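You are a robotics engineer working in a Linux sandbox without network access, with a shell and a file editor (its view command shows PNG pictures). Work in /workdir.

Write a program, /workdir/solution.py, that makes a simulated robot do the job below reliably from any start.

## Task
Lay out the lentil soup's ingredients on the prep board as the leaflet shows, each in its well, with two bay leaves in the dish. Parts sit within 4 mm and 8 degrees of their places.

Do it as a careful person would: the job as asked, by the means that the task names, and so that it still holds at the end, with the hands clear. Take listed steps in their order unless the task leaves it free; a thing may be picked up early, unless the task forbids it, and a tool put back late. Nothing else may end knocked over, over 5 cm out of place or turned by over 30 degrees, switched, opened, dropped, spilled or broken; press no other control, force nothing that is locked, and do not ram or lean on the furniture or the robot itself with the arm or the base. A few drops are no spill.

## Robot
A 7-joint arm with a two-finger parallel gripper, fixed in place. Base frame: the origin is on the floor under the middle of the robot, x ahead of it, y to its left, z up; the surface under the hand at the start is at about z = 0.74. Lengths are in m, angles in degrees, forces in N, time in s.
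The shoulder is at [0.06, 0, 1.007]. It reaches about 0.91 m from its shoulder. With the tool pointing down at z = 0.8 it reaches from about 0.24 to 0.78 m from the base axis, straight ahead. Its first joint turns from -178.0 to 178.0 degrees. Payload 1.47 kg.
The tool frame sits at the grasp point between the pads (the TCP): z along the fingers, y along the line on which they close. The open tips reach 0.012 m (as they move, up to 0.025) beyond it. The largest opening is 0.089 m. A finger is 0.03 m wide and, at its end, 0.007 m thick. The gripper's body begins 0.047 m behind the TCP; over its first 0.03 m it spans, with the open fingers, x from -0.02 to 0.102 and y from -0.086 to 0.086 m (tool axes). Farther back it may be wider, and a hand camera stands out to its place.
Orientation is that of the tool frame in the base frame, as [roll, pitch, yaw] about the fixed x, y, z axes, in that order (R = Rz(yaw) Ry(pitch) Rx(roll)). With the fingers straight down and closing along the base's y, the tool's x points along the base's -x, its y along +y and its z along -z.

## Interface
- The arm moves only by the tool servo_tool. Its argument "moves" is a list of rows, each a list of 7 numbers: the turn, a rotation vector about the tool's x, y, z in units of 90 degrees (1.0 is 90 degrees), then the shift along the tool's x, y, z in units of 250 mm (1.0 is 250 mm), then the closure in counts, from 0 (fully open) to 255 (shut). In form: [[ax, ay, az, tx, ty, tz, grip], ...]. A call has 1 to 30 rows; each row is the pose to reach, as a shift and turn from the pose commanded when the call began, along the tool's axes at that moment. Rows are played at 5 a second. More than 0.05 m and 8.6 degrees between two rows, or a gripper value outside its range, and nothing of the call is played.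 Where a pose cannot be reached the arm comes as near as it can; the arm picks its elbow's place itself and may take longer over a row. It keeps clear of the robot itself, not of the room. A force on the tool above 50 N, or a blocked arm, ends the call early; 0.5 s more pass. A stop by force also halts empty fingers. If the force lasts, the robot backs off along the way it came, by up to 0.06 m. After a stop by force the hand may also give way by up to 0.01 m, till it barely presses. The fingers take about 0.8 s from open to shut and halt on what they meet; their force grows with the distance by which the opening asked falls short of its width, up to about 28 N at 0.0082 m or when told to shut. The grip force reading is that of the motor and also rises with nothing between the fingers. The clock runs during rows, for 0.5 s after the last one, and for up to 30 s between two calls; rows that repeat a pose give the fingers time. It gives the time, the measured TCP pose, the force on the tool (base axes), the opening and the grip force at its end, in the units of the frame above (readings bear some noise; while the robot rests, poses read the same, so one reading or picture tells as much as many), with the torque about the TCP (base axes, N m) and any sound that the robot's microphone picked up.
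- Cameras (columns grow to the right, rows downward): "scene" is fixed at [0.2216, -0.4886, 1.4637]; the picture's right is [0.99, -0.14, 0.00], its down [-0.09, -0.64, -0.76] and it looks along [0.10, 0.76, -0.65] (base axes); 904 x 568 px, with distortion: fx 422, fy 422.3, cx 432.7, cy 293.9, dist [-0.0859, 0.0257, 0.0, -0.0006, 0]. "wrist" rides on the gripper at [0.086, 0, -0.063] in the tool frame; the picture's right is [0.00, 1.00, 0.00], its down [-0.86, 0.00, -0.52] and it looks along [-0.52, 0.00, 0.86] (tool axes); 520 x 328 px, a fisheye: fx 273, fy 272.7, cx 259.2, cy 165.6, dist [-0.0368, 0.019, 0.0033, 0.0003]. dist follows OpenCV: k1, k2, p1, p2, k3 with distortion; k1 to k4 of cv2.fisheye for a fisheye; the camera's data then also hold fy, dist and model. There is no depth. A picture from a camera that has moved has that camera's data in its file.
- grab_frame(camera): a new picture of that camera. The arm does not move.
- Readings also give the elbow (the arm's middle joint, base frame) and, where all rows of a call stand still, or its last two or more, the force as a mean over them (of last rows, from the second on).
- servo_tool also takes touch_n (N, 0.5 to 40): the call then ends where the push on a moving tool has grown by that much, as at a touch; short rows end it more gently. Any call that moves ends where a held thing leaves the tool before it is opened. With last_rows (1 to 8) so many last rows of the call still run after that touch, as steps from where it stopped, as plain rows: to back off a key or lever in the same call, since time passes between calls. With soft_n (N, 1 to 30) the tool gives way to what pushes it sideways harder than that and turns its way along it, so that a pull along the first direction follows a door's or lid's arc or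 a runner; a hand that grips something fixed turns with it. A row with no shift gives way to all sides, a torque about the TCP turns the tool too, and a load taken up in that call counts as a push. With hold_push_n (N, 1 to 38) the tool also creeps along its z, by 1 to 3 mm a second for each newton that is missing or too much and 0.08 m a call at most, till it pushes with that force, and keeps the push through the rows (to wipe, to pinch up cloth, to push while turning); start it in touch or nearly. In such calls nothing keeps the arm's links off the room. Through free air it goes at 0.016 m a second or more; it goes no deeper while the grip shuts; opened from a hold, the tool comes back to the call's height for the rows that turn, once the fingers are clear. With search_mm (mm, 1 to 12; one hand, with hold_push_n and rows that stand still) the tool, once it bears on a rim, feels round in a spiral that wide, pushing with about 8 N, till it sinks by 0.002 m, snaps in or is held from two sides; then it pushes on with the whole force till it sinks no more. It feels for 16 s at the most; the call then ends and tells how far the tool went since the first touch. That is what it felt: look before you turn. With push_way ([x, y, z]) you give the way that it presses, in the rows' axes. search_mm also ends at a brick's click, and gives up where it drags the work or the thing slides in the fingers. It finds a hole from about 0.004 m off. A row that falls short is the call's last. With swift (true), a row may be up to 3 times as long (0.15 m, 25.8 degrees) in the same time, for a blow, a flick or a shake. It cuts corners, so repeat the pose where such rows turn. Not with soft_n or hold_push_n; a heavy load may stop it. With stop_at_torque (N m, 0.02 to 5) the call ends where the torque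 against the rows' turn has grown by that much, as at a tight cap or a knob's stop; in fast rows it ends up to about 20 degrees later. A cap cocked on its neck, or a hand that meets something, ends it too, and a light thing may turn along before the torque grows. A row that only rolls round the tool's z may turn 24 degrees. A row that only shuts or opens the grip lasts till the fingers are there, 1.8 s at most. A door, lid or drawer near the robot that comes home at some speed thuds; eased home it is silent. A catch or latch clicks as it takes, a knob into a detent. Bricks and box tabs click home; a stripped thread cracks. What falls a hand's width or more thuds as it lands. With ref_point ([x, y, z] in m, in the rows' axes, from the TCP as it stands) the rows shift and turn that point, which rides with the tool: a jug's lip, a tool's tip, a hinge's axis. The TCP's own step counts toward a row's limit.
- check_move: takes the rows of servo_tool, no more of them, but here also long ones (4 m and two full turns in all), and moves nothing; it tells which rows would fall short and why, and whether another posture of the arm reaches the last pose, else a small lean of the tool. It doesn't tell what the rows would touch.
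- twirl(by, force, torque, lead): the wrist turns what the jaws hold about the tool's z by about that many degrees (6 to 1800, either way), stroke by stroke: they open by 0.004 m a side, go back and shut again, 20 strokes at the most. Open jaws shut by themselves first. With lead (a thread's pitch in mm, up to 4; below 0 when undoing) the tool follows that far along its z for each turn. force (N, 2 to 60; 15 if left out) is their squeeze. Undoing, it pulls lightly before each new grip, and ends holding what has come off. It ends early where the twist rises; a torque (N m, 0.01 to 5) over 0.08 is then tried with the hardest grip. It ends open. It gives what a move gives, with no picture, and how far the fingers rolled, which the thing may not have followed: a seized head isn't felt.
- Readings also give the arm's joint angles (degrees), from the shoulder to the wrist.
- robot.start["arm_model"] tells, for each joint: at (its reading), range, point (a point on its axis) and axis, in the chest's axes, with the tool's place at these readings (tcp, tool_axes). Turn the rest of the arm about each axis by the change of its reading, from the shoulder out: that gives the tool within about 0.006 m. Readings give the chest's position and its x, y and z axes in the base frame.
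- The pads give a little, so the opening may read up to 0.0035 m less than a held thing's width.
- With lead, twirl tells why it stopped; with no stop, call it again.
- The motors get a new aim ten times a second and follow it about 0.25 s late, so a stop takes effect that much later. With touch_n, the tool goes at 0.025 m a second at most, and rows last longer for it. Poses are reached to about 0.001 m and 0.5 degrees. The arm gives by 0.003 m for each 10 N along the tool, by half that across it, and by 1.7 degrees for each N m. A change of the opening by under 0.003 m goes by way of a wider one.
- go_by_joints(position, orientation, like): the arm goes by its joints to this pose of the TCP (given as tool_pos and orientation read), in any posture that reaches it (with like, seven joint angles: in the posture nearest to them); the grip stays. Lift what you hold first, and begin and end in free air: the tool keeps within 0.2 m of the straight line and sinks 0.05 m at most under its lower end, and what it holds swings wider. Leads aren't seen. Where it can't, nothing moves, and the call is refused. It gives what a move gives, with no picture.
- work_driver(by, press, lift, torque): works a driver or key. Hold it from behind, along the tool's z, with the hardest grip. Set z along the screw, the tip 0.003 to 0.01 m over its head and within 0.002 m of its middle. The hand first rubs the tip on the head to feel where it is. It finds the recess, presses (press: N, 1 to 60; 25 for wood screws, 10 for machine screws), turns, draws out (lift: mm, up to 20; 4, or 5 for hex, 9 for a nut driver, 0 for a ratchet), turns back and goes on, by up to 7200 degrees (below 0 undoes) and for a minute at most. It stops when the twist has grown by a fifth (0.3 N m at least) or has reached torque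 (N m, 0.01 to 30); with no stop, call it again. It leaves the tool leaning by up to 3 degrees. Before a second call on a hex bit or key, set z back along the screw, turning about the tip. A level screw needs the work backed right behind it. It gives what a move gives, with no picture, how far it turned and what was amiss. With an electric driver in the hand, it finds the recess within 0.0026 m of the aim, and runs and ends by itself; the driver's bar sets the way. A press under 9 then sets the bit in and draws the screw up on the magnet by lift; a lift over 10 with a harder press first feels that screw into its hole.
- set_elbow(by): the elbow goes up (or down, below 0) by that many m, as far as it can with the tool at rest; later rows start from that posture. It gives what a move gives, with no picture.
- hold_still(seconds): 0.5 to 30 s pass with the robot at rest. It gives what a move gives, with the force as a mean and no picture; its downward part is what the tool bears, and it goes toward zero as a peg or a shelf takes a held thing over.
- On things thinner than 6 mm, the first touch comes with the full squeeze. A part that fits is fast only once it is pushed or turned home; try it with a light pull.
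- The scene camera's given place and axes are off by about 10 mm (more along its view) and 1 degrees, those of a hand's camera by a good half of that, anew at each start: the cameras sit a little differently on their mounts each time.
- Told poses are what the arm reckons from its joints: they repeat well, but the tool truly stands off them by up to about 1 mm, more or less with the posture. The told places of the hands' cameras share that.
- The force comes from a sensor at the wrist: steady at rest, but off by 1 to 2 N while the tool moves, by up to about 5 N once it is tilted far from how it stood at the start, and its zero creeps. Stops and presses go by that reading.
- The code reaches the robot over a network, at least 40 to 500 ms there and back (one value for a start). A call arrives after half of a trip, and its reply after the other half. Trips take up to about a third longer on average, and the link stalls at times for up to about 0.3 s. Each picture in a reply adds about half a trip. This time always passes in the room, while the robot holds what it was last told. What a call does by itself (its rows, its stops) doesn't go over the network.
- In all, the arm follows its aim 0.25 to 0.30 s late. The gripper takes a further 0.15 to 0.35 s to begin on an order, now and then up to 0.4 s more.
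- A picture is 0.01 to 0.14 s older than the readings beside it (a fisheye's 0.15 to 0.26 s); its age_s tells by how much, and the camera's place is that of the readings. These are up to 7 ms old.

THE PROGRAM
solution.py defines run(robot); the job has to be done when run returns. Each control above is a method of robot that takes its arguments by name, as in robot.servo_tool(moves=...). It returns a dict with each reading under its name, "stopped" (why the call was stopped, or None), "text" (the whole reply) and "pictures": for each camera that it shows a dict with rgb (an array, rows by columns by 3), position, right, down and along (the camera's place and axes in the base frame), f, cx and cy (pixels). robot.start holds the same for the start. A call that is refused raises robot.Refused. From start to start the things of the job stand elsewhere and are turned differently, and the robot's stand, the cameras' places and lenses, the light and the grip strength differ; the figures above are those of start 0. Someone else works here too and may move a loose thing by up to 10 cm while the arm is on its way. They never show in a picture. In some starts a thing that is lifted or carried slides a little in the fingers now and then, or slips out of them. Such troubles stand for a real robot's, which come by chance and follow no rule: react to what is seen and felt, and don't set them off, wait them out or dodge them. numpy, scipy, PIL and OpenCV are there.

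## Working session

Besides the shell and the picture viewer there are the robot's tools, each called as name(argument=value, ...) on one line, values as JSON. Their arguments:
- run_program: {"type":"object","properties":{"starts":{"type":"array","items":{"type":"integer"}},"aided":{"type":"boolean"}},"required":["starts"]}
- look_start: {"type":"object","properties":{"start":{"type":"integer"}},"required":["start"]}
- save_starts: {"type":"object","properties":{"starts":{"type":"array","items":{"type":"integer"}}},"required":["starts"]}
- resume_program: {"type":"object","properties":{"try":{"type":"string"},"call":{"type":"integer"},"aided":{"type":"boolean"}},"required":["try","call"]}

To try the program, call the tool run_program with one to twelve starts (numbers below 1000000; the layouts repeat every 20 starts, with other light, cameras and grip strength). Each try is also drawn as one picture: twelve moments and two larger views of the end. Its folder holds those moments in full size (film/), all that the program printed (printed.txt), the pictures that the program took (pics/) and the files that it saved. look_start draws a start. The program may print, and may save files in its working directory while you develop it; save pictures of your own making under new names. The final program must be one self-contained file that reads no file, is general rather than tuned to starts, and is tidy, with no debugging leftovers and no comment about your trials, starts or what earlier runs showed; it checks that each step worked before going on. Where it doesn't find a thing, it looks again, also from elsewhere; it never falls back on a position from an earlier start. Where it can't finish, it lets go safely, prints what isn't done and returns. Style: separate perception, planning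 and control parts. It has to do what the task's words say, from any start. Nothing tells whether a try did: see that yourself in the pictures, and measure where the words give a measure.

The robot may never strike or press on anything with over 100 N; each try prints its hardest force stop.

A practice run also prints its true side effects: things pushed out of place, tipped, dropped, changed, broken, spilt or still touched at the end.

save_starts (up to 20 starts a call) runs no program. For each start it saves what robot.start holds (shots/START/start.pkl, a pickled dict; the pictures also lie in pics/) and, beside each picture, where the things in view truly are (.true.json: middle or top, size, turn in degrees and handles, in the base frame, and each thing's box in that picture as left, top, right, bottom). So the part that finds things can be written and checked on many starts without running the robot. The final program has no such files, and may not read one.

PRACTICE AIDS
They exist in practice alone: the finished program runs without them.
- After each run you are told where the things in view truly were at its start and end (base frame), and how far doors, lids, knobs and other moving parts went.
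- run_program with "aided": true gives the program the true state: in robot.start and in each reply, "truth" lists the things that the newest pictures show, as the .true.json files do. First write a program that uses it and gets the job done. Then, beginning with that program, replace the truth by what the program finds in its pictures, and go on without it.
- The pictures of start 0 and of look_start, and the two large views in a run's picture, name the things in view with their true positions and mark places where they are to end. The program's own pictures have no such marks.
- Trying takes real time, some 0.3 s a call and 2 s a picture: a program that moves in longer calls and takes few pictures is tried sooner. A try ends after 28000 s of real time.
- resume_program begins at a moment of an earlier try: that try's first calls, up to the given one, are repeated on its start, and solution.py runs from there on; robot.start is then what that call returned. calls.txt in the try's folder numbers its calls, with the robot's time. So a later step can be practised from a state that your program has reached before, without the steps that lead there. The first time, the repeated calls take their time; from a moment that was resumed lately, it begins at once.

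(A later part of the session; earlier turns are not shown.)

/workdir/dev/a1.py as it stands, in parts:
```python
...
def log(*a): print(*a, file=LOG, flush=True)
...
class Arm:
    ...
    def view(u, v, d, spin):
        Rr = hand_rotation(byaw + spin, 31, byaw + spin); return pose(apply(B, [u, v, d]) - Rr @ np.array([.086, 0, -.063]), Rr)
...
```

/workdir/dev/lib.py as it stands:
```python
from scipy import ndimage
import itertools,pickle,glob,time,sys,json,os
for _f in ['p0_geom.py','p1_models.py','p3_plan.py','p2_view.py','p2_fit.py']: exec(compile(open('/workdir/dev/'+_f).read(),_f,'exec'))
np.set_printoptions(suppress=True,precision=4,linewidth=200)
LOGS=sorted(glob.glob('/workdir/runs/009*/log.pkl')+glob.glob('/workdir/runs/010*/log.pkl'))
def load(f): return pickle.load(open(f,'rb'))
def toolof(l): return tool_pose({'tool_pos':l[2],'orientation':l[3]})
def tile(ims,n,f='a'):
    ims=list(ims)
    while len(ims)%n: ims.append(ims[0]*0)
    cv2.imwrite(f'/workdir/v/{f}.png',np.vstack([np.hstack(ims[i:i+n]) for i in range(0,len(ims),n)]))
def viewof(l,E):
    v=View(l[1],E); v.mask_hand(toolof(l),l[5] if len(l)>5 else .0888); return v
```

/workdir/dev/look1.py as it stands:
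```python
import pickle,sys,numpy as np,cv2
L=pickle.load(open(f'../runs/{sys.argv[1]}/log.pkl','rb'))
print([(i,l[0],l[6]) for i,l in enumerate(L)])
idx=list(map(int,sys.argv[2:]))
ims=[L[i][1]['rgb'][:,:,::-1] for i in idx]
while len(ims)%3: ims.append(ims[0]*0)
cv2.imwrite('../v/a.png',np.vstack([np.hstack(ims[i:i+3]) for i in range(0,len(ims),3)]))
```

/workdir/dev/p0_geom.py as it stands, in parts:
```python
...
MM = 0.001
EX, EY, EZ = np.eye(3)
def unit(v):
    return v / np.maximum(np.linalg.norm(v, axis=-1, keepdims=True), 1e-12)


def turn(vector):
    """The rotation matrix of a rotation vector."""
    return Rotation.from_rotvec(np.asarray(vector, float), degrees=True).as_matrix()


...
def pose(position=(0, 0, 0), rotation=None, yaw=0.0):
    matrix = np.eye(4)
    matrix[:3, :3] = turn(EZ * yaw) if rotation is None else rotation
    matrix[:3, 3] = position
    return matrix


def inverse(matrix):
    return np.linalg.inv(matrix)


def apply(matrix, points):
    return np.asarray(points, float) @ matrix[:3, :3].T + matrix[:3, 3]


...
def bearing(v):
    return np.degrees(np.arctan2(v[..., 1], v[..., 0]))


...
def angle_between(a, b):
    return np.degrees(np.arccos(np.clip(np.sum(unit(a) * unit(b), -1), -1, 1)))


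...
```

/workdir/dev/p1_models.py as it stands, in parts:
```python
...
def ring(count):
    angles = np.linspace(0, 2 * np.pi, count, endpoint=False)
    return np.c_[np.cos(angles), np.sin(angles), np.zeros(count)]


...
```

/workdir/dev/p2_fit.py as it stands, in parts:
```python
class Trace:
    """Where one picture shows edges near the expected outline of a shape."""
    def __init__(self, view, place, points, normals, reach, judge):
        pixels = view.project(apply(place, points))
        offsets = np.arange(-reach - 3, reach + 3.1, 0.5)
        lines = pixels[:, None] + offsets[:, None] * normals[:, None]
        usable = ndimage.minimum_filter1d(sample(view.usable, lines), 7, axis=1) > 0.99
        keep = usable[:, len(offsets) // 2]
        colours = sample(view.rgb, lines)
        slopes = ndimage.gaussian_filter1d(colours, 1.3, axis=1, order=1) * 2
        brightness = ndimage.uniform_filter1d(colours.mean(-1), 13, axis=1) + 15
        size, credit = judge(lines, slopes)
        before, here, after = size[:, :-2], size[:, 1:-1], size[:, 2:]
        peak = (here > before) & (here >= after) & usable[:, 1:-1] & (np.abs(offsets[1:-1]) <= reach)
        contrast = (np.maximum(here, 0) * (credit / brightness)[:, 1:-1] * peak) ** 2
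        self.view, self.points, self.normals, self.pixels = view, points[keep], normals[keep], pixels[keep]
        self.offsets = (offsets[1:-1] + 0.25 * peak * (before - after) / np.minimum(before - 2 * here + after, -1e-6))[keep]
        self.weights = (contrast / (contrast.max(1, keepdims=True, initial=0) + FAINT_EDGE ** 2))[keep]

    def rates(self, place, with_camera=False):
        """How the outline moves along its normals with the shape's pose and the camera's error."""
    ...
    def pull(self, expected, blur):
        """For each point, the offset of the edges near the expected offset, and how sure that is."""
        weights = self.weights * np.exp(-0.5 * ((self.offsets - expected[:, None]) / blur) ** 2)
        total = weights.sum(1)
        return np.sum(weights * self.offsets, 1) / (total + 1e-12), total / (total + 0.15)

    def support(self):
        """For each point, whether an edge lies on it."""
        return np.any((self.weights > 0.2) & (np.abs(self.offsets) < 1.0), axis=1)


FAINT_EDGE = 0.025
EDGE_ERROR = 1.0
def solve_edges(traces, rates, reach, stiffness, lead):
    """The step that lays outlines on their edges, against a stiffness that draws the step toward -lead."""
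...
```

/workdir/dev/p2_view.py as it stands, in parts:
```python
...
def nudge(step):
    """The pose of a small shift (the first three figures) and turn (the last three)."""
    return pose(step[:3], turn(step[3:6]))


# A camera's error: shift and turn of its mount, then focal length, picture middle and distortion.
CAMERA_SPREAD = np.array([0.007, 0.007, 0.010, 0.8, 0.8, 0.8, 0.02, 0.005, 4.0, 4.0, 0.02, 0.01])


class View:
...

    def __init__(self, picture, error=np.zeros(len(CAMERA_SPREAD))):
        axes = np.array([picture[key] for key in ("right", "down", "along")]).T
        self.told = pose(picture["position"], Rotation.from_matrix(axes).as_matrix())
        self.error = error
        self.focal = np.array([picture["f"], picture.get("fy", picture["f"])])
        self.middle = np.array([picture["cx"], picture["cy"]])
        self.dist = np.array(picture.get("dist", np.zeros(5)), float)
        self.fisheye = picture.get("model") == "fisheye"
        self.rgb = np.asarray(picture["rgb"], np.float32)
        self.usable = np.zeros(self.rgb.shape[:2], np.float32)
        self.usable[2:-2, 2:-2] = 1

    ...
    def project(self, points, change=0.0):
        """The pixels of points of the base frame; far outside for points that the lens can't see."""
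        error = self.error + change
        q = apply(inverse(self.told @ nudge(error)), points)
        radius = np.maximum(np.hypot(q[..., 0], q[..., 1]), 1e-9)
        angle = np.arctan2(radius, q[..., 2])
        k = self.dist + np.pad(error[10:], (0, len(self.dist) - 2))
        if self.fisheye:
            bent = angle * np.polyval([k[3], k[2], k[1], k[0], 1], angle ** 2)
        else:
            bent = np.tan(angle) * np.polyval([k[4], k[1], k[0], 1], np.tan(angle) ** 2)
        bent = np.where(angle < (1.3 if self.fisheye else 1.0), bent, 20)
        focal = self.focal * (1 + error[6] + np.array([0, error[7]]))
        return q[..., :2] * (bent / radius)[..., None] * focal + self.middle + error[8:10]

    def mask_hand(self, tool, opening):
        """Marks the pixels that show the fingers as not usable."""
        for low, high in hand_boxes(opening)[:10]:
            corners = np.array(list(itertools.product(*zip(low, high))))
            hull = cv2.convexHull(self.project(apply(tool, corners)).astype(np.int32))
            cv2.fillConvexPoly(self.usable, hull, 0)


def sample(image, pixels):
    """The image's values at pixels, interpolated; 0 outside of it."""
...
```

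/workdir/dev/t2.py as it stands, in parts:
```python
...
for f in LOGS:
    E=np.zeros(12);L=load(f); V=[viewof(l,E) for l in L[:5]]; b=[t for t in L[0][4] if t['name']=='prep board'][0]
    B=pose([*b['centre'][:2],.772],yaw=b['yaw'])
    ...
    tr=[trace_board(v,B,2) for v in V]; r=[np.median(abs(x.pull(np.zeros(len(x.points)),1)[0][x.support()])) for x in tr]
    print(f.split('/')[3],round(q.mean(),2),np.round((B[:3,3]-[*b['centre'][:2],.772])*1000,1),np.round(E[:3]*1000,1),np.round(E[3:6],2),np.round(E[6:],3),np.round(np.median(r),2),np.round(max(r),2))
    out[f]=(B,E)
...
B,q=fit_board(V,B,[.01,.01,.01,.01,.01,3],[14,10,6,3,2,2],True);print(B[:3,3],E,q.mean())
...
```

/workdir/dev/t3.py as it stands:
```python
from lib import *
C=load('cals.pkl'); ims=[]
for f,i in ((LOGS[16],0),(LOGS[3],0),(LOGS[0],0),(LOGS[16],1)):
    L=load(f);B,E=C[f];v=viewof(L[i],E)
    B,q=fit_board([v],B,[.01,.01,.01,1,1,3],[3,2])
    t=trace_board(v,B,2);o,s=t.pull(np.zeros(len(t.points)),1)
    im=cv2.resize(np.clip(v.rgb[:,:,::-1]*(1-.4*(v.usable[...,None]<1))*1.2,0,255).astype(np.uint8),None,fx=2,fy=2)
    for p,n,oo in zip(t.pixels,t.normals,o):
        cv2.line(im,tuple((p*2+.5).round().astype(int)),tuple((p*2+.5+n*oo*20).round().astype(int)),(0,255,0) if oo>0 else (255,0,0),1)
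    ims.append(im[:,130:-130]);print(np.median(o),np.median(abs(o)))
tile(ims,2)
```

View /workdir/v/a.png

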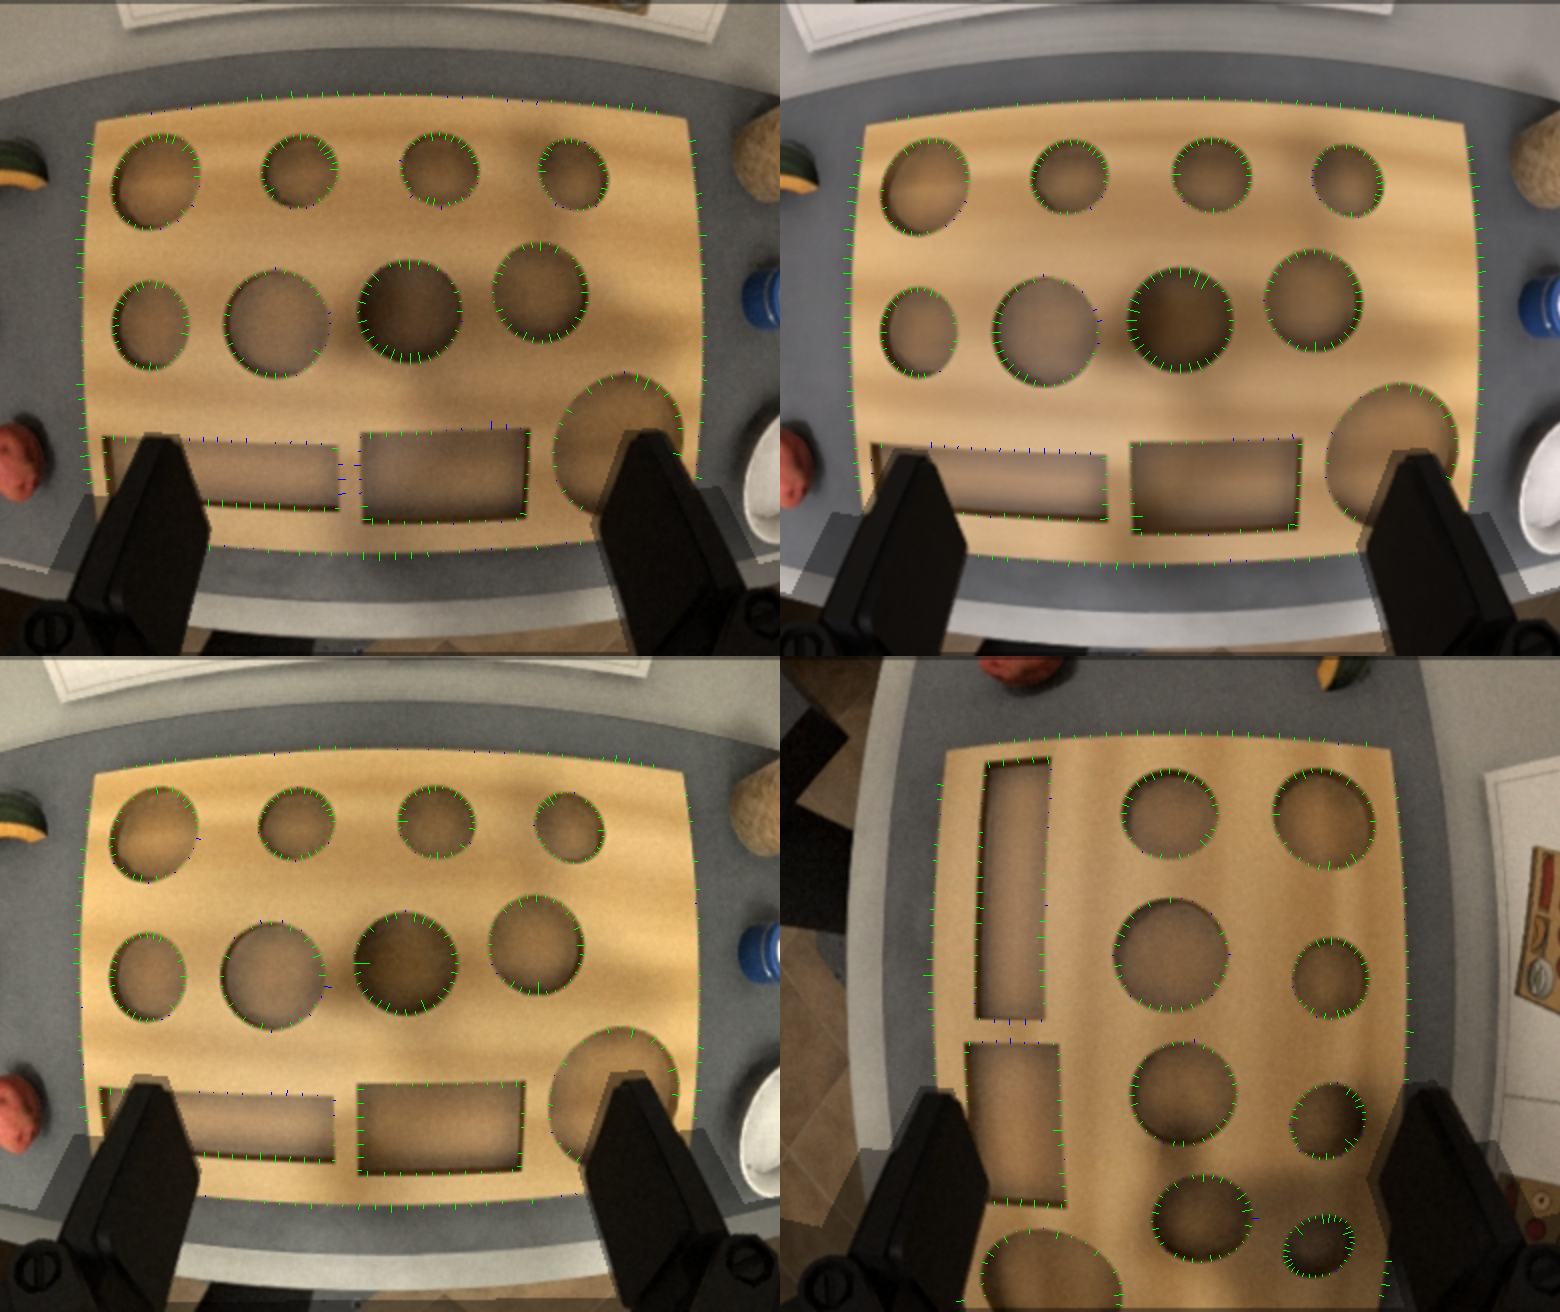

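```bash
cd /workdir/dev; python - <<'E'
s=open('p2_view.py').read()
s=s.replace('''# A camera's error: shift and turn of its mount, then focal length, picture middle and distortion.
CAMERA_SPREAD = np.array([0.007, 0.007, 0.010, 0.8, 0.8, 0.8, 0.02, 0.005, 4.0, 4.0, 0.02, 0.01])
''','''CAMERA_SPREAD = np.array([0.007, 0.007, 0.012, 0.8, 0.8, 0.8])  # how far a camera may sit off its told place
''')
s=s.replace('error=np.zeros(len(CAMERA_SPREAD))','error=np.zeros(6)')
a=s.index('        error = self.error + change'); b=s.index('    def mask_hand')
s=s[:a]+'''        q = apply(inverse(self.told @ nudge(self.error + change)), points)
        radius = np.maximum(np.hypot(q[..., 0], q[..., 1]), 1e-9)
        angle, k = np.arctan2(radius, q[..., 2]), self.dist
        if self.fisheye:
            bent = angle * np.polyval([k[3], k[2], k[1], k[0], 1], angle ** 2)
        else:
            bent = np.tan(angle) * np.polyval([k[4], k[1], k[0], 1], np.tan(angle) ** 2)
        bent = np.where(angle < (1.3 if self.fisheye else 1.0), bent, 20)
        return q[..., :2] * (bent / radius)[..., None] * self.focal + self.middle

'''+s[b:]
open('p2_view.py','w').write(s)
s=open('p2_fit.py').read()
s=s.replace('''        colours = sample(view.rgb, lines)
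        slopes = ndimage.gaussian_filter1d(colours, 1.3, axis=1, order=1) * 2
        brightness = ndimage.uniform_filter1d(colours.mean(-1), 13, axis=1) + 15
''','''        light = (sample(view.rgb, lines) / 255) ** GAMMA
        slopes = ndimage.gaussian_filter1d(light, 1.3, axis=1, order=1)
        brightness = ndimage.uniform_filter1d(light.mean(-1), 13, axis=1) + 0.01
''').replace('FAINT_EDGE = 0.025','GAMMA = 2.2\nFAINT_EDGE = 0.025')
open('p2_fit.py','w').write(s)
E
sed -i 's/np.zeros(12)/np.zeros(6)/g; s/,np.round(E\[6:\],3)//' t2.py; python t2.py; python t3.py
```

```text
009_start1 0.91 [ 0.2 -1.  -0. ] [-0.3  3.8 -0.4] [-0.29  0.12  0.31] 0.14 0.26
009_start10 0.9 [ 0.   0.5 -0. ] [-0.1 -2.5 -3.3] [-0.51  0.09 -0.15] 0.15 0.39
009_start2 0.88 [-0.2 -0.4  0. ] [ 0.8 -1.  -0.5] [ 0.44 -0.19  0.13] 0.27 0.5
009_start3 0.79 [-0.   0.7  0. ] [ 0.5 -0.5  5. ] [0.03 0.34 0.01] 0.42 0.56
009_start5 0.91 [ 0.4 -0.5 -0. ] [-3.1 -5.9 -8.7] [-0.15  0.5  -0.5 ] 0.16 0.45
009_start7 0.8 [ 1.2 -0.2  0. ] [ 2.7 -1.8  6. ] [-0.24 -0.59  0.47] 0.29 0.64
010_start104 0.88 [-0.1  0.4 -0. ] [ -0.5   2.  -11.8] [ 0.71  0.32 -0.46] 0.3 0.54
010_start106 0.89 [ 0.2 -0.2  0. ] [-1.8  3.1 10.1] [0.37 0.6  0.  ] 0.22 0.38
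010_start108 0.82 [ 0.8 -0.3  0. ] [-3.6  0.3  6.3] [0.13 0.33 0.03] 0.36 0.6
010_start109 0.9 [-0.5 -0.1 -0. ] [ 3.9 -4.5 -6.5] [0.   0.52 0.03] 0.15 0.29
010_start111 0.84 [-0.1 -0.5 -0. ] [ 2.4 -5.7 -6.1] [ 0.37 -0.28 -0.19] 0.35 0.5
010_start112 0.88 [ 0.4 -1.3  0. ] [ -2.9   5.1 -11.6] [-0.45 -0.45  0.04] 0.37 0.51
010_start113 0.89 [-0.4 -0.6 -0. ] [  6.2   3.5 -15. ] [ 0.15  0.4  -0.42] 0.27 0.4
010_start114 0.86 [-0.3 -1.  -0. ] [-0.5 -4.3 -8.8] [0.04 0.55 0.19] 0.39 0.58
010_start115 0.9 [1.5 0.2 0. ] [  1.6   1.5 -18.1] [-0.12 -0.28 -0.08] 0.19 0.35
010_start117 0.86 [-0.6 -0.5  0. ] [ 10.4  -5.2 -13.7] [-0.25  0.2   0.28] 0.3 0.64
010_start118 0.75 [-0.6 -0.3  0. ] [-2.8  1.9  1.1] [-0.55 -0.    0.29] 0.41 0.58
010_start119 0.89 [-0.7  0.1 -0. ] [2.3 7.9 0.6] [-0.01  0.34  0.05] 0.29 0.44
[0.5286 0.2223 0.7711] [-0.0014  0.0011 -0.0016 -0.3095  0.2835 -0.6946] 0.998466929478756
[0.1  0.13 0.18 0.1  0.11 0.15 0.13 0.12 0.14 0.1 ]
-0.06976178553550844 0.09381643162308177
-0.06230243783703242 0.08197620945899071
-0.054416474749621496 0.09330874159977356
-0.07711321184827952 0.09530694822194583
```

```bash
cd /workdir/dev; sed -i 's/^GAMMA = 2.2/GAMMA = 1.9/' p2_fit.py; cat > p1_shapes.py <<'E'


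class Shape:
    """A thing's skin as a grid of points in mm, each row a closed loop, with the name of a paint for each point.

    Runs of rows make convex pieces.  Marks are circles round the z axis (radius, height) where two paints meet.
    """

    def __init__(self, grid, paints, run=None, marks=()):
        self.grid = grid * MM
        self.paints = np.broadcast_to(paints, grid.shape[:2])
        self.pieces = [self.grid[first:first + run].reshape(-1, 3) for first in range(0, len(grid) - run + 1, run // 2)
                       ] if run else [self.grid.reshape(-1, 3)]
        self.marks = np.array(marks) * MM


def lathe(profile, count=48):
    """The grid of a body turned about z, from rows of (radius, height)."""
    profile = np.array(profile, float)
    return profile[:, None, :1] * ring(count) + profile[:, None, 1:] * EZ


def smooth(profile, count):
    """A smooth curve through the rows of a profile."""
    return CubicSpline(np.linspace(0, 1, len(profile)), profile)(np.linspace(0, 1, count))


def fruit_grid(radii):
    """A round body from its radii at even angles from the foot to the top."""
    angles = np.linspace(0, np.pi, 31)
    return lathe(smooth(radii, 31)[:, None] * np.c_[np.sin(angles), -np.cos(angles)])


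def potato_grid(terms):
    """A lumpy body whose radius is a polynomial of the direction."""
    way = fruit_grid([1.0, 1.0])
    powers = [p for p in itertools.product(range(5), repeat=3) if sum(p) in (3, 4)]
    radius = 21 + sum(term * np.prod(way ** p, -1) for term, p in zip(terms, powers))
    return way * radius[..., None]


def sausage_grid(stations, bend, flat):
    """A bent body along x from rows of (radius, x)."""
    grid = lathe(stations, 24)[..., [2, 0, 1]] * [1, 1, flat]
    angle, radius = grid[..., 0] / bend, bend + grid[..., 1]
    return np.stack([radius * np.sin(angle), radius * np.cos(angle) - bend + 2.5, grid[..., 2]], -1)


def squash_grid(lengths, radii, hollow, corner):
    """A quarter of a hollow fruit along x, with cut faces toward -y and -z."""
    angles = np.linspace(0, np.pi, 25)
    x = -np.cos(angles) * np.where(angles < np.pi / 2, *lengths)
    quarter = ring(40)[:11]
    outer = (smooth(radii[:-1], 25) * np.sin(angles))[:, None, None] * quarter * [1, radii[-1], 1]
    inner = hollow * np.sqrt(np.maximum(1 - (x / 30) ** 2, 0))[:, None, None] * quarter
    loop = np.concatenate([outer, inner[:, ::-2]], 1)
    return np.stack([np.broadcast_to(x[:, None], loop.shape[:2]), loop[..., 0] + corner[0], loop[..., 1] + corner[1]], -1)


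def leaf_grid(widths):
    """A flat leaf along x from its half widths at even steps from the stalk to the tip."""
    x, half = np.linspace(-30, 30, 25), smooth(widths, 25)
    return np.stack(np.broadcast_arrays(x[:, None], half[:, None] * ring(12)[:, 0], 0.6 * ring(12)[:, 1]), -1)
E
cat >> p2_fit.py <<'E'


def loop_normals(pixels):
    """The outward normals of a closed loop of pixels."""
    normals = unit(np.roll(pixels, -1, 0) - np.roll(pixels, 1, 0)) @ [[0, 1], [-1, 0]]
    return normals * np.sign(np.sum(normals * (pixels - pixels.mean(0))))


def outline(shape, place, view, spacing=3.0):
    """Points of a shape that lie on its outline in a picture, and the outline's normals there."""
    loops, hulls = [], []
    for piece in shape.pieces:
        pixels = view.project(apply(place, piece)).astype(np.float32)
        order = cv2.convexHull(pixels, returnPoints=False)[:, 0]
        hulls.append(pixels[order])
        order = np.r_[order, order[0]]
        lengths = np.r_[0, np.cumsum(np.linalg.norm(np.diff(pixels[order], axis=0), axis=1))]
        stops = np.linspace(0, lengths[-1], int(np.clip(lengths[-1] / spacing, 12, 120)), endpoint=False)
        loops.append(np.transpose([np.interp(stops, lengths, column) for column in piece[order].T]))
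    points, normals = [], []
    for index, loop in enumerate(loops):
        pixels = view.project(apply(place, loop))
        others = hulls[:index] + hulls[index + 1:]
        free = np.array([all(cv2.pointPolygonTest(hull, tuple(pixel), True) < 0.3 for hull in others) for pixel in pixels])
        points.append(loop[free])
        normals.append(loop_normals(pixels)[free])
    return np.vstack(points), np.vstack(normals)
E
sed -i "s/'p1_models.py',/'p1_models.py','p1_shapes.py',/; s/^from scipy import ndimage/from scipy import ndimage\nfrom scipy.interpolate import CubicSpline/" lib.py
cat > shp.py <<'E'
from lib import *
from scipy.spatial import cKDTree
B,E=load('cal005.pkl'); L=load('../runs/005_start16/log.pkl'); V=[viewof(l[:4],E) for l in L]
plain=lambda lines,slopes:(np.linalg.norm(slopes,axis=-1)/1.5,1.0)
def at(u,v,z,yaw,R=np.eye(3)): return B@pose([u*MM,v*MM,z*MM-.02],turn(EZ*yaw)@R)
def fitshape(make,x,sig,groups,psig,reaches=(8,6,4,3,2,2,2),judge=plain,clip=None):
    x0=np.array(x,float);x=x0.copy();sig=np.array(sig,float)*np.ones(len(x));n=len(x);P=[g[0] for g in groups]
    S=np.diag(np.r_[sig,np.tile(psig,len(P))]**-2.);lead=np.zeros(len(S))
    for reach in reaches:
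        sh=make(x);pts=sh.grid.reshape(-1,3);D=[(make(x+np.eye(n)[i]*sig[i]*1e-3).grid.reshape(-1,3)-pts)/(sig[i]*1e-3) for i in range(n)];tree=cKDTree(pts)
        T=[];R=[]
        for gi,(_,idx) in enumerate(groups):
            for i in idx:
                p,nr=outline(sh,P[gi],V[i],2.)
                if clip: k=clip(apply(P[gi],p));p,nr=p[k],nr[k]
                t=Trace(V[i],P[gi],p,nr,reach,judge);r=np.zeros((len(t.points),len(S)));rp=t.rates(P[gi]);r[:,n+6*gi:n+6*gi+6]=rp
                d,j=tree.query(t.points,2);w=1/(d+1e-5);w/=w.sum(1,keepdims=True)
                for k in range(n): r[:,k]=np.sum(rp[:,:3]*np.sum(D[k][j]*w[...,None],1),1)
                T.append(t);R.append(r)
        st=solve_edges(T,R,reach,S,lead);lead+=st;x+=st[:n]
        for gi in range(len(P)): P[gi]=P[gi]@nudge(st[n+6*gi:n+6*gi+6])
    sh=make(x);pts=sh.grid.reshape(-1,3)*1000
    print('x',np.round(x,2).tolist(),'\n box',pts.min(0).round(1),pts.max(0).round(1),'support',np.round([t.support().mean() for t in T],2),'res',np.median(np.concatenate([abs(t.pull(np.zeros(len(t.points)),1)[0]) for t in T])).round(2))
    for p in P: q=inverse(B)@p;print(' pose',(q[:3,3]*1000+[0,0,20]).round(1),bearing(q[:3,0]).round(1),'tilt',angle_between(q[:3,2],EZ).round(1),'low',(apply(q,sh.grid)[...,2].min()*1000+20).round(1))
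    return x,P,[crop(t.view,t.pixels,t.support()) for t in T]
def crop(v,pix,ok,n=220):
    c=(pix.min(0)+pix.max(0))/2;s=n/(np.ptp(pix,axis=0).max()*1.25+6)
    im=cv2.warpAffine(v.rgb,np.array([[s,0,n/2-s*c[0]],[0,s,n/2-s*c[1]]]),(n,n),flags=cv2.INTER_CUBIC);im=(np.clip(im/230,0,1)**.8*255).astype(np.uint8)[:,:,::-1].copy()
    for p,o in zip((pix-c)*s+n/2,ok): cv2.circle(im,tuple(np.round(p).astype(int)),1,(0,255,0) if o else (255,0,255),-1)
    return im
if __name__=='__main__':
    ims=[];flat=[.005,.005,1e-5,.01,.01,.01];yaw=[.005,.005,1e-5,.01,.01,5]
    x,P,im=fitshape(lambda x:Shape(fruit_grid(x),''),[21.5,23,25,26,26,24,21],[.3,2,2,2,2,2,1],[(at(-295,5,21.5,0),range(25,30))],flat);ims+=im
    x,P,im=fitshape(lambda x:Shape(fruit_grid(x),''),[21,23,24,25,24,22,22],[.3,2,2,2,2,2,1],[(at(-390,100,21,0),range(30,35))],flat);ims+=im
    x,P,im=fitshape(lambda x:Shape(potato_grid(x),''),np.zeros(25),4,[(at(-326,-111,20,70),range(15,20)),(at(-245,-87,20,105),range(20,25))],[.0005,.0005,1e-5,.01,.01,.3],(8,8,6,6,4,3,2,2,2));ims+=im
    def saus(x):
        body=np.linspace(-42,48,10)
        return Shape(sausage_grid([(0,x[0]-3),(x[1],x[0]),(x[2],x[0]+4),*zip(smooth(x[3:7],10),body),(x[7],x[8]-4),(x[9],x[8]-1),(0,x[8])],x[10],x[11]),'',4)
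    x,P,im=fitshape(saus,[-51,7,12,13.5,14,14,14,13,60,10,250,1],[3,2,2,1,1,1,1,1,3,2,80,.03],[(at(-395,-70,14,86),range(10,15))],[.0004,.002,1e-5,.01,.01,.3],(8,8,6,6,4,3,2,2,2));ims+=im
    x,P,im=fitshape(lambda x:Shape(squash_grid(x[:2],x[2:8],x[8],x[9:11]),'',5),[41,41,42,42,42,42,42,.95,25,-21,-20],[2,2,6,4,4,4,6,.05,4,.5,.1],[(at(-270,110,20,8),range(35,40))],[.0004,.002,1e-5,.01,.01,.3],(8,8,6,6,4,3,2,2,2));ims+=im
    tile(ims,5)
E
python shp.py
```

```text
x [21.49, 25.97, 27.27, 25.76, 24.84, 22.86, 21.04] 
 box [-25.9 -25.9 -23.3] [25.9 25.9 21.2] support [1.   0.99 0.99 0.96 0.95] res 0.34
 pose [-294.9    5.4   21.5] 0.0 tilt 0.0 low -1.8
x [21.0, 23.35, 22.38, 24.69, 25.83, 24.94, 21.95] 
 box [-25.  -25.  -22.5] [25.  25.  22.9] support [0.94 0.9  0.99 0.99 0.98] res 0.26
 pose [-390.1  100.4   21. ] -0.0 tilt 0.0 low -1.5
x [1.25, -5.8, -2.21, 2.36, -3.91, 4.28, 0.57, -0.69, 0.06, 2.9, -0.31, 1.56, -3.03, 0.33, 1.37, 0.03, -2.05, 4.81, 0.22, -4.65, 5.06, 0.05, -0.3, 0.18, 4.61] 
 box [-25.6 -21.  -18. ] [25.7 22.  17.7] support [0.9  0.88 0.91 0.96 0.93 0.94 0.88 0.92 0.91 0.96] res 0.33
 pose [-326.3 -110.9   20. ] 70.0 tilt 0.0 low 2.0
 pose [-245.   -86.3   20. ] 105.0 tilt 0.0 low 2.0
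x [-56.27, 7.89, 11.62, 14.07, 13.57, 13.67, 13.75, 13.59, 61.98, 10.29, 289.92, 1.03] 
 box [-58.9 -16.6 -14.5] [62.7 16.1 14.5] support [0.89 0.89 0.9  0.93 0.86] res 0.39
 pose [-395.8  -70.9   14. ] 86.2 tilt 0.0 low -0.5
x [40.37, 40.86, 41.22, 39.08, 34.98, 32.36, 30.33, 1.12, 15.9, -20.61, -19.48] 
 box [-40.4 -20.6 -19.5] [40.9 14.7 19.9] support [0.76 0.62 0.61 0.46 0.61] res 0.53
 pose [-270.8  116.2   20. ] 7.6 tilt 0.0 low 0.5
```

View /workdir/v/a.png

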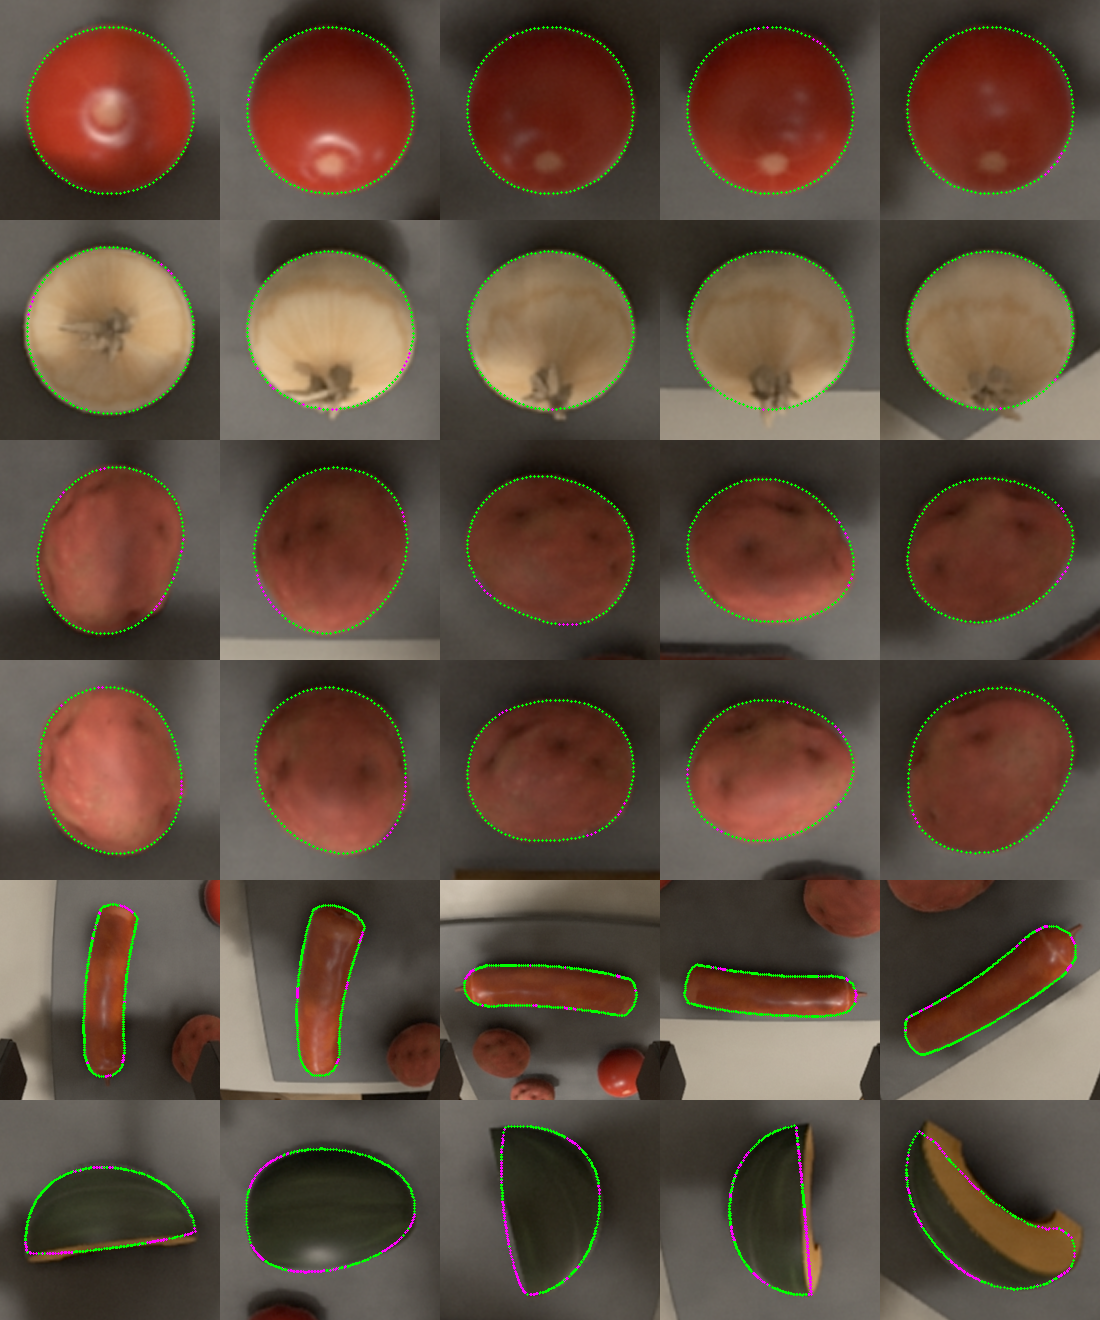

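```bash
cd /workdir/dev; python - <<'E'
s=open('p1_shapes.py').read()
a=s.index('def squash_grid'); b=s.index('def leaf_grid')
s=s[:a]+'''def squash_grid(length, radii, sweep, squat, hollow, corner):
    """A wedge of a hollow fruit along x, lying on one cut face, with the other toward -y."""
    steps, angles = np.linspace(0, np.pi, 25), np.radians(np.linspace(0, sweep, 11))
    x = -length * np.cos(steps)
    arc = np.c_[np.cos(angles), squat * np.sin(angles)]
    outer = (smooth(radii, 25) * np.sin(steps))[:, None, None] * arc
    inner = hollow * np.sqrt(np.maximum(1 - (x / 26) ** 2, 0))[:, None, None] * arc[::-2]
    loop = np.concatenate([outer, inner], 1) + corner
    return np.dstack([np.broadcast_to(x[:, None], loop.shape[:2]), loop])


'''+s[b:]
open('p1_shapes.py','w').write(s)
E
cat > shp2.py <<'E'
from shp import *
ims=[];flat=[.005,.005,1e-5,.01,.01,.01]
def sq(lines,slopes):
    return np.linalg.norm(slopes,axis=-1)/1.5,cred(lines)
import shp
class T2(Trace):
    def __init__(s,view,place,p,n,reach,judge):
        def j(lines,slopes):
            c=np.log(sample(view.rgb,lines+2.5*n[:,None])+5); out=np.exp(-((c[...,0]-c[...,2]-.08)/.12)**2)
            return np.linalg.norm(slopes,axis=-1)/1.5,out
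        super().__init__(view,place,p,n,reach,j)
shp.Trace=T2
x,P,im=fitshape(lambda x:Shape(squash_grid(x[0],x[1:6],x[6],x[7],x[8],x[9:11]),'',5),[41,42,42,42,42,42,80,1,20,-21,-20],[2,8,4,4,4,8,10,.05,4,.1,1],[(at(-270,110,20,8),range(35,40))],[.002,.003,1e-5,.01,.01,1],(12,10,8,8,6,6,4,3,2,2,2));ims+=im
shp.Trace=Trace
def tin(x): return Shape(lathe([(0,-19),(x[0]-x[4],-19),(x[0],-19+x[4]),(x[0],x[2]-1),(x[1],x[2]),(x[1],x[3]-x[5]),(x[1]-x[5]*.3,x[3]-x[5]*.3),(x[1]-x[5],x[3]),(0,x[3])]),'',None)
x,P,im=fitshape(tin,[19.3,20,8,19,1.5,1.5],[1,1,1,1,1,1],[(at(245,15,19,0),range(48,52)),(at(395,30,19,0),range(56,60))],flat);ims+=im
x,P,im=fitshape(lambda x:Shape(lathe([(0,-43),(x[0]-x[4],-43),(x[0],-43+x[4]),(x[0],x[2]-1),(x[1],x[2]),(x[1],x[3]-x[5]),(x[1]-x[5]*.3,x[3]-x[5]*.3),(x[1]-x[5],x[3]),(0,x[3])]),''),[27.5,28,31,43,2,1.5],1,[(at(255,110,43,0),range(52,56))],flat);ims+=im
x,P,im=fitshape(lambda x:Shape(lathe([(0,-14.5),(x[0],-14.5),(x[1],-10),(x[2],x[3]-1.5),(x[2],x[3]),(0,x[3])]),''),[33,37,47,14.5],[2,2,1,1],[(at(262,-100,14.5,0),range(40,44))],flat);ims+=im
R=turn(EY*-78)
x,P,im=fitshape(lambda x:Shape(leaf_grid(x),''),[1,7,10,10.5,9,5.5,.3],[.3,.3,.5,1,1,1,.5],[(at(370,-115,35,0,R),(45,46,47)),(at(410,-116,35,0,R),(45,46,47))],[.001,.002,.002,3,3,3],(5,4,3,2,2,2),clip=lambda p:p[:,2]>.78);ims+=im
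tile(ims,5)
E
python shp2.py
```

```text
x [40.87, 68.78, 50.8, 43.85, 42.91, 32.0, 77.51, 1.0, 6.45, -21.0, -21.9] 
 box [-40.9 -21.  -21.9] [40.9 23.  20.9] support [0.33 0.73 0.73 0.52 0.33] res 0.37
 pose [-269.3  109.7   20. ] 7.8 tilt 0.0 low -1.9
x [20.18, 15.23, 9.72, 20.03, 1.67, 1.57] 
 box [-20.2 -20.2 -19. ] [20.2 20.2 20. ] support [0.68 0.81 0.85 0.85 0.49 0.79 0.83 0.63] res 0.3
 pose [245.1  14.8  19. ] -0.0 tilt 0.0 low 0.0
 pose [395.   29.5  19. ] 0.0 tilt 0.0 low -0.0
x [28.14, 27.57, 30.74, 42.69, 3.08, 1.32] 
 box [-28.1 -28.1 -43. ] [28.1 28.1 42.7] support [0.98 0.96 0.96 0.93] res 0.16
 pose [255.2 109.5  43. ] -0.0 tilt 0.0 low -0.0
x [31.72, 34.11, 46.69, 13.94] 
 box [-46.7 -46.7 -14.5] [46.7 46.7 13.9] support [0.98 1.   0.99 0.9 ] res 0.29
 pose [ 262.1 -100.7   14.5] -0.0 tilt 0.0 low -0.0
x [1.0, 7.02, 9.77, 10.34, 9.14, 5.56, 0.75] 
 box [-30.  -10.4  -0.6] [30.  10.4  0.6] support [0.85 0.86 0.83 0.97 1.   0.68] res 0.34
 pose [ 370.2 -115.9   34.6] -3.8 tilt 82.0 low 4.8
 pose [ 409.7 -116.    34. ] 0.4 tilt 80.5 low 4.4
```

View /workdir/v/a.png

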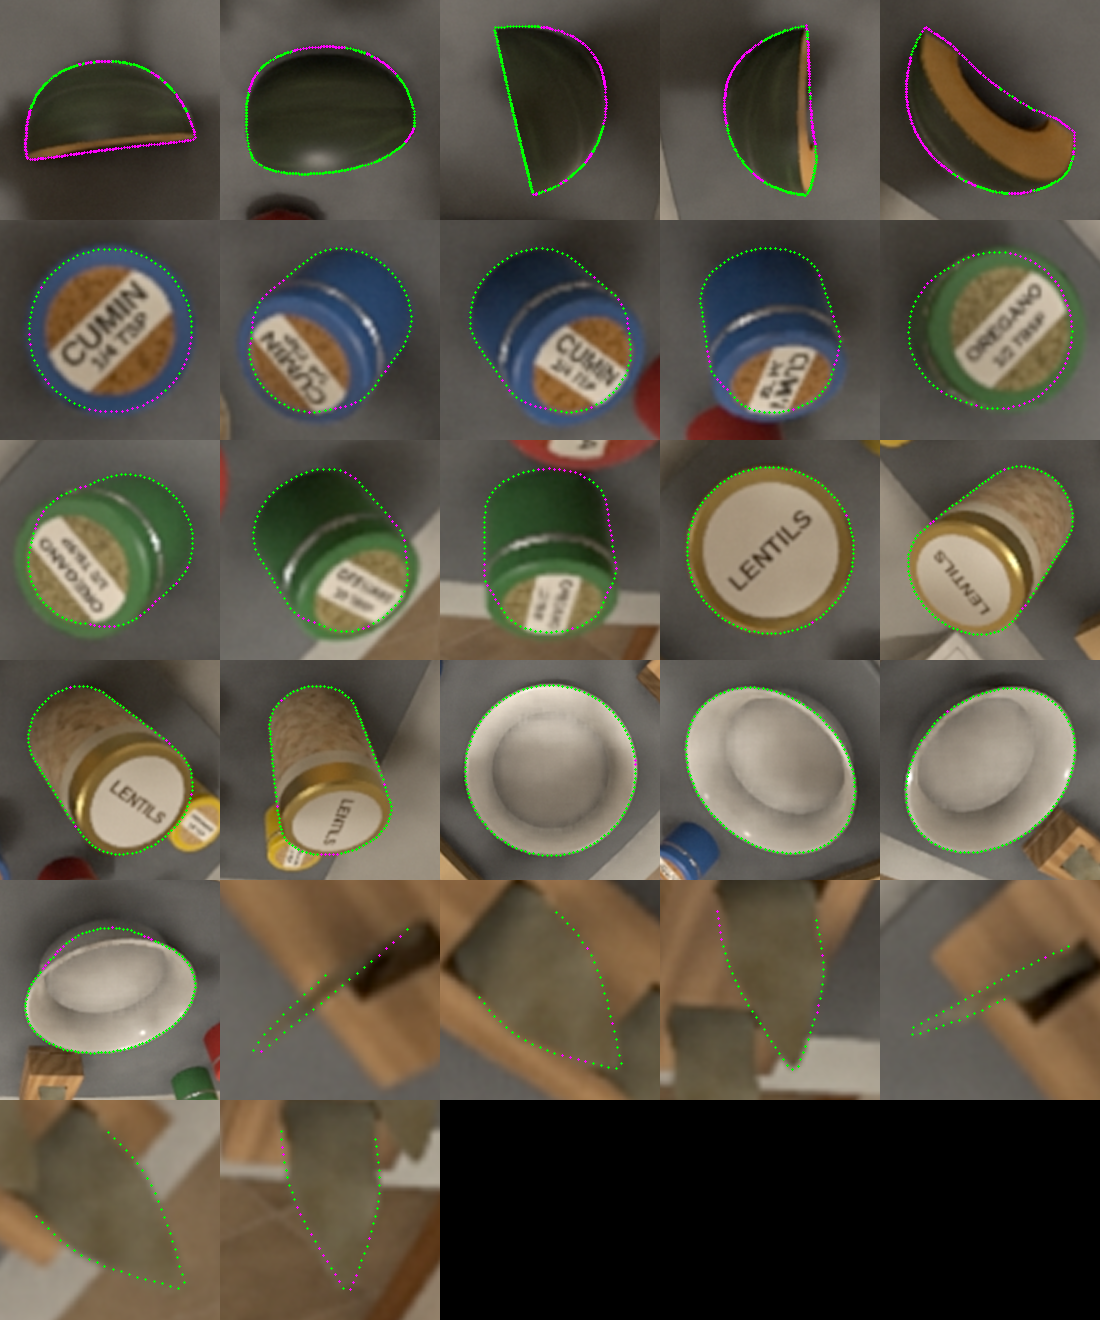

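```bash
cd /workdir/dev; python look1.py 010_start104 29 30 31 18 19 22 25 33 34 36 38 39 40 43 44 >/dev/null; python - <<'E'
import cv2
im=cv2.imread('/workdir/v/a.png');import numpy as np
out=[]
for r in range(5):
  for c in range(3):
    t=im[r*328:(r+1)*328,c*520:(c+1)*520]
    out.append(t[48:,110:410] if (r,c)!=(4,2) else t[48:,190:490])
im=np.vstack([np.hstack(out[i:i+5]) for i in (0,5,10)])
cv2.imwrite('/workdir/v/a.png',(np.clip(im/235,0,1)**.8*255).astype(np.uint8))
E
```

```text
(no output)
```

View /workdir/v/a.png

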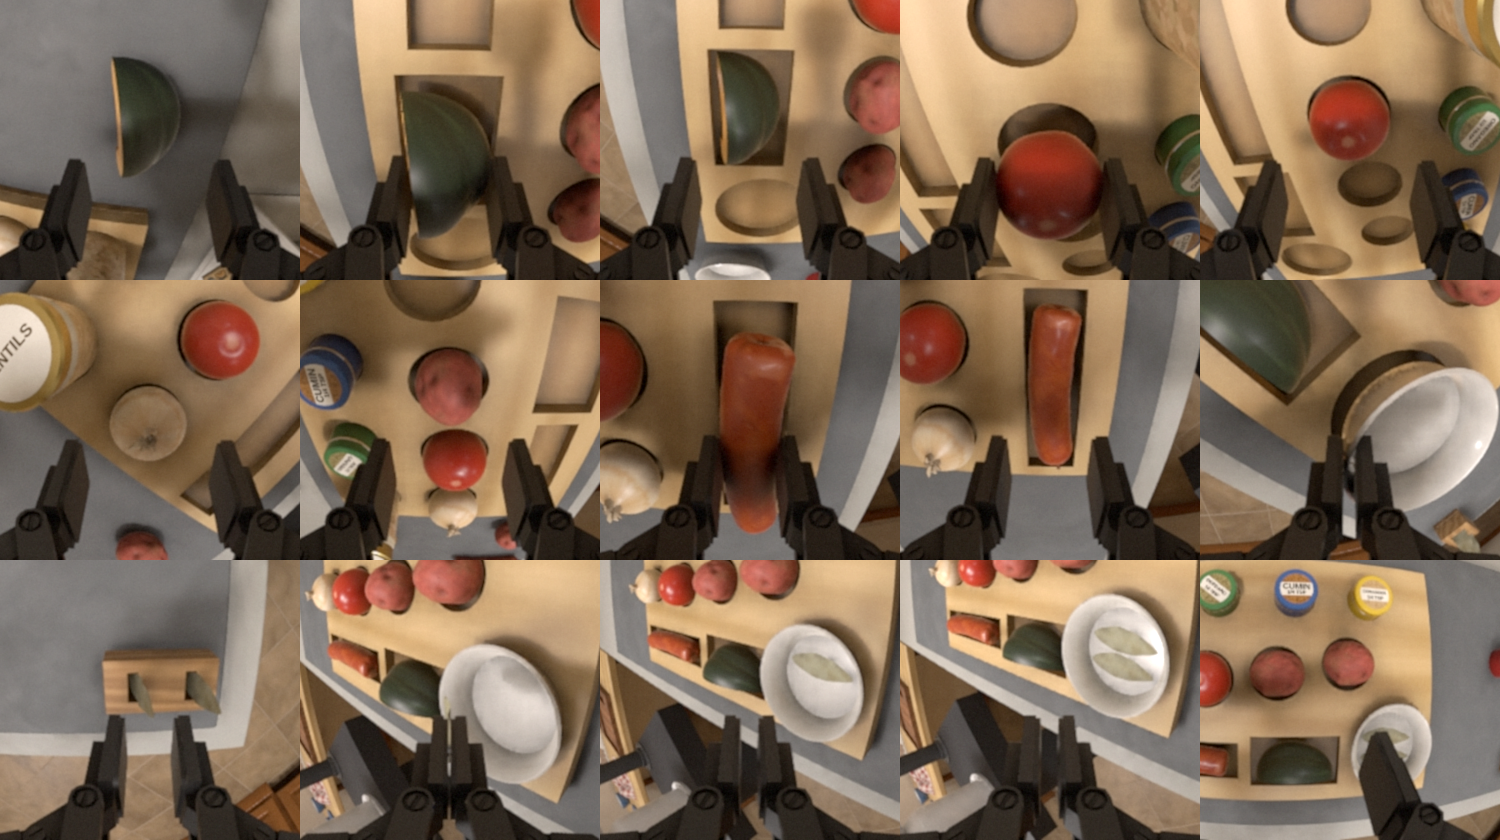

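```bash
cd /workdir/dev; cat > shp2.py <<'E'
from shp import *
import shp
ims=[];flat=[.005,.005,1e-5,.01,.01,.01]
def mk(fn):
  class T2(Trace):
    def __init__(s,view,place,p,n,reach,judge):
        def j(lines,slopes):
            i,o=[np.log(sample(view.rgb,lines+d*n[:,None])+5) for d in (-2,2)]
            return np.linalg.norm(slopes,axis=-1)/1.5,fn(i,o)
        super().__init__(view,place,p,n,reach,j)
  return T2
G=lambda c:c[...,1]-(c[...,0]+c[...,2])/2
shp.Trace=mk(lambda i,o:np.clip((G(i)-G(o))/.04,0,1)*(o[...,0]-o[...,2]<.5)*(G(o)<.06))
x,P,im=fitshape(lambda x:Shape(squash_grid(x[0],x[1:6],x[6],x[7],x[8],x[9:11]),'',5),[41,50,45,42,42,42,78,1,22,-21,-20],[1,6,3,1,3,6,3,.03,2,.1,.2],[(at(-270,110,20,8),range(35,40))],[.0005,.001,1e-5,.01,.01,.5],(5,5,4,4,3,2,2,2));ims+=im
sat=lambda c:np.maximum(c[...,1],c[...,2])-c[...,0]
shp.Trace=mk(lambda i,o:np.clip((sat(i)-sat(o))/.2,0,1))
def tin(x): return Shape(lathe([(0,-19),(x[0]-x[4],-19),(x[0],-19+x[4]),(x[0],x[2]-1),(x[1],x[2]),(x[1],x[3]-x[5]),(x[1]-x[5]*.3,x[3]-x[5]*.3),(x[1]-x[5],x[3]),(0,x[3])]),'',None)
x,P,im=fitshape(tin,[19.3,20,8,19,1.5,1.5],[1,1,1,1,1,1],[(at(245,15,19,0),range(48,52)),(at(395,30,19,0),range(56,60))],flat,(3,3,2,2));ims+=im
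# label rings
for name,P0,idx,r,z in (('tin',P[0],range(48,52),15.5,19),('jar',at(255.2,109.5,43,0),range(52,56),23,43)):
    shp.Trace=Trace
    x,_,im=fitshape(lambda x:Shape(lathe([(x[0],x[1])]),''),[r,z],[2,1],[(P0,idx)],[1e-5,1e-5,1e-5,.01,.01,.01],(3,3,2,2));ims+=im[:3]
tile(ims,5)
E
python shp2.py
```

```text
x [41.51, 49.7, 46.56, 41.53, 40.25, 44.75, 78.19, 0.97, 20.96, -21.0, -19.18] 
 box [-41.5 -21.  -19.2] [41.5 20.9 20.7] support [0.63 0.95 0.86 0.78 0.57] res 0.22
 pose [-270.   110.5   20. ] 7.9 tilt 0.0 low 0.8
x [19.71, 19.5, 7.87, 19.74, 0.99, 1.11] 
 box [-19.7 -19.7 -19. ] [19.7 19.7 19.7] support [0.97 0.92 0.93 0.88 0.88 0.92 0.92 0.8 ] res 0.3
 pose [245.   14.6  19. ] 0.0 tilt 0.0 low 0.0
 pose [395.   29.3  19. ] -0.0 tilt 0.0 low -0.0
x [14.9, 19.64] 
 box [-14.9 -14.9  19.6] [14.9 14.9 19.6] support [0.99 0.91 0.97 0.98] res 0.24
 pose [245.   14.6  19. ] 0.0 tilt 0.0 low 38.6
x [21.94, 43.19] 
 box [-21.9 -21.9  43.2] [21.9 21.9 43.2] support [1. 1. 1. 1.] res 0.15
 pose [255.2 109.5  43. ] -0.0 tilt 0.0 low 86.2
```

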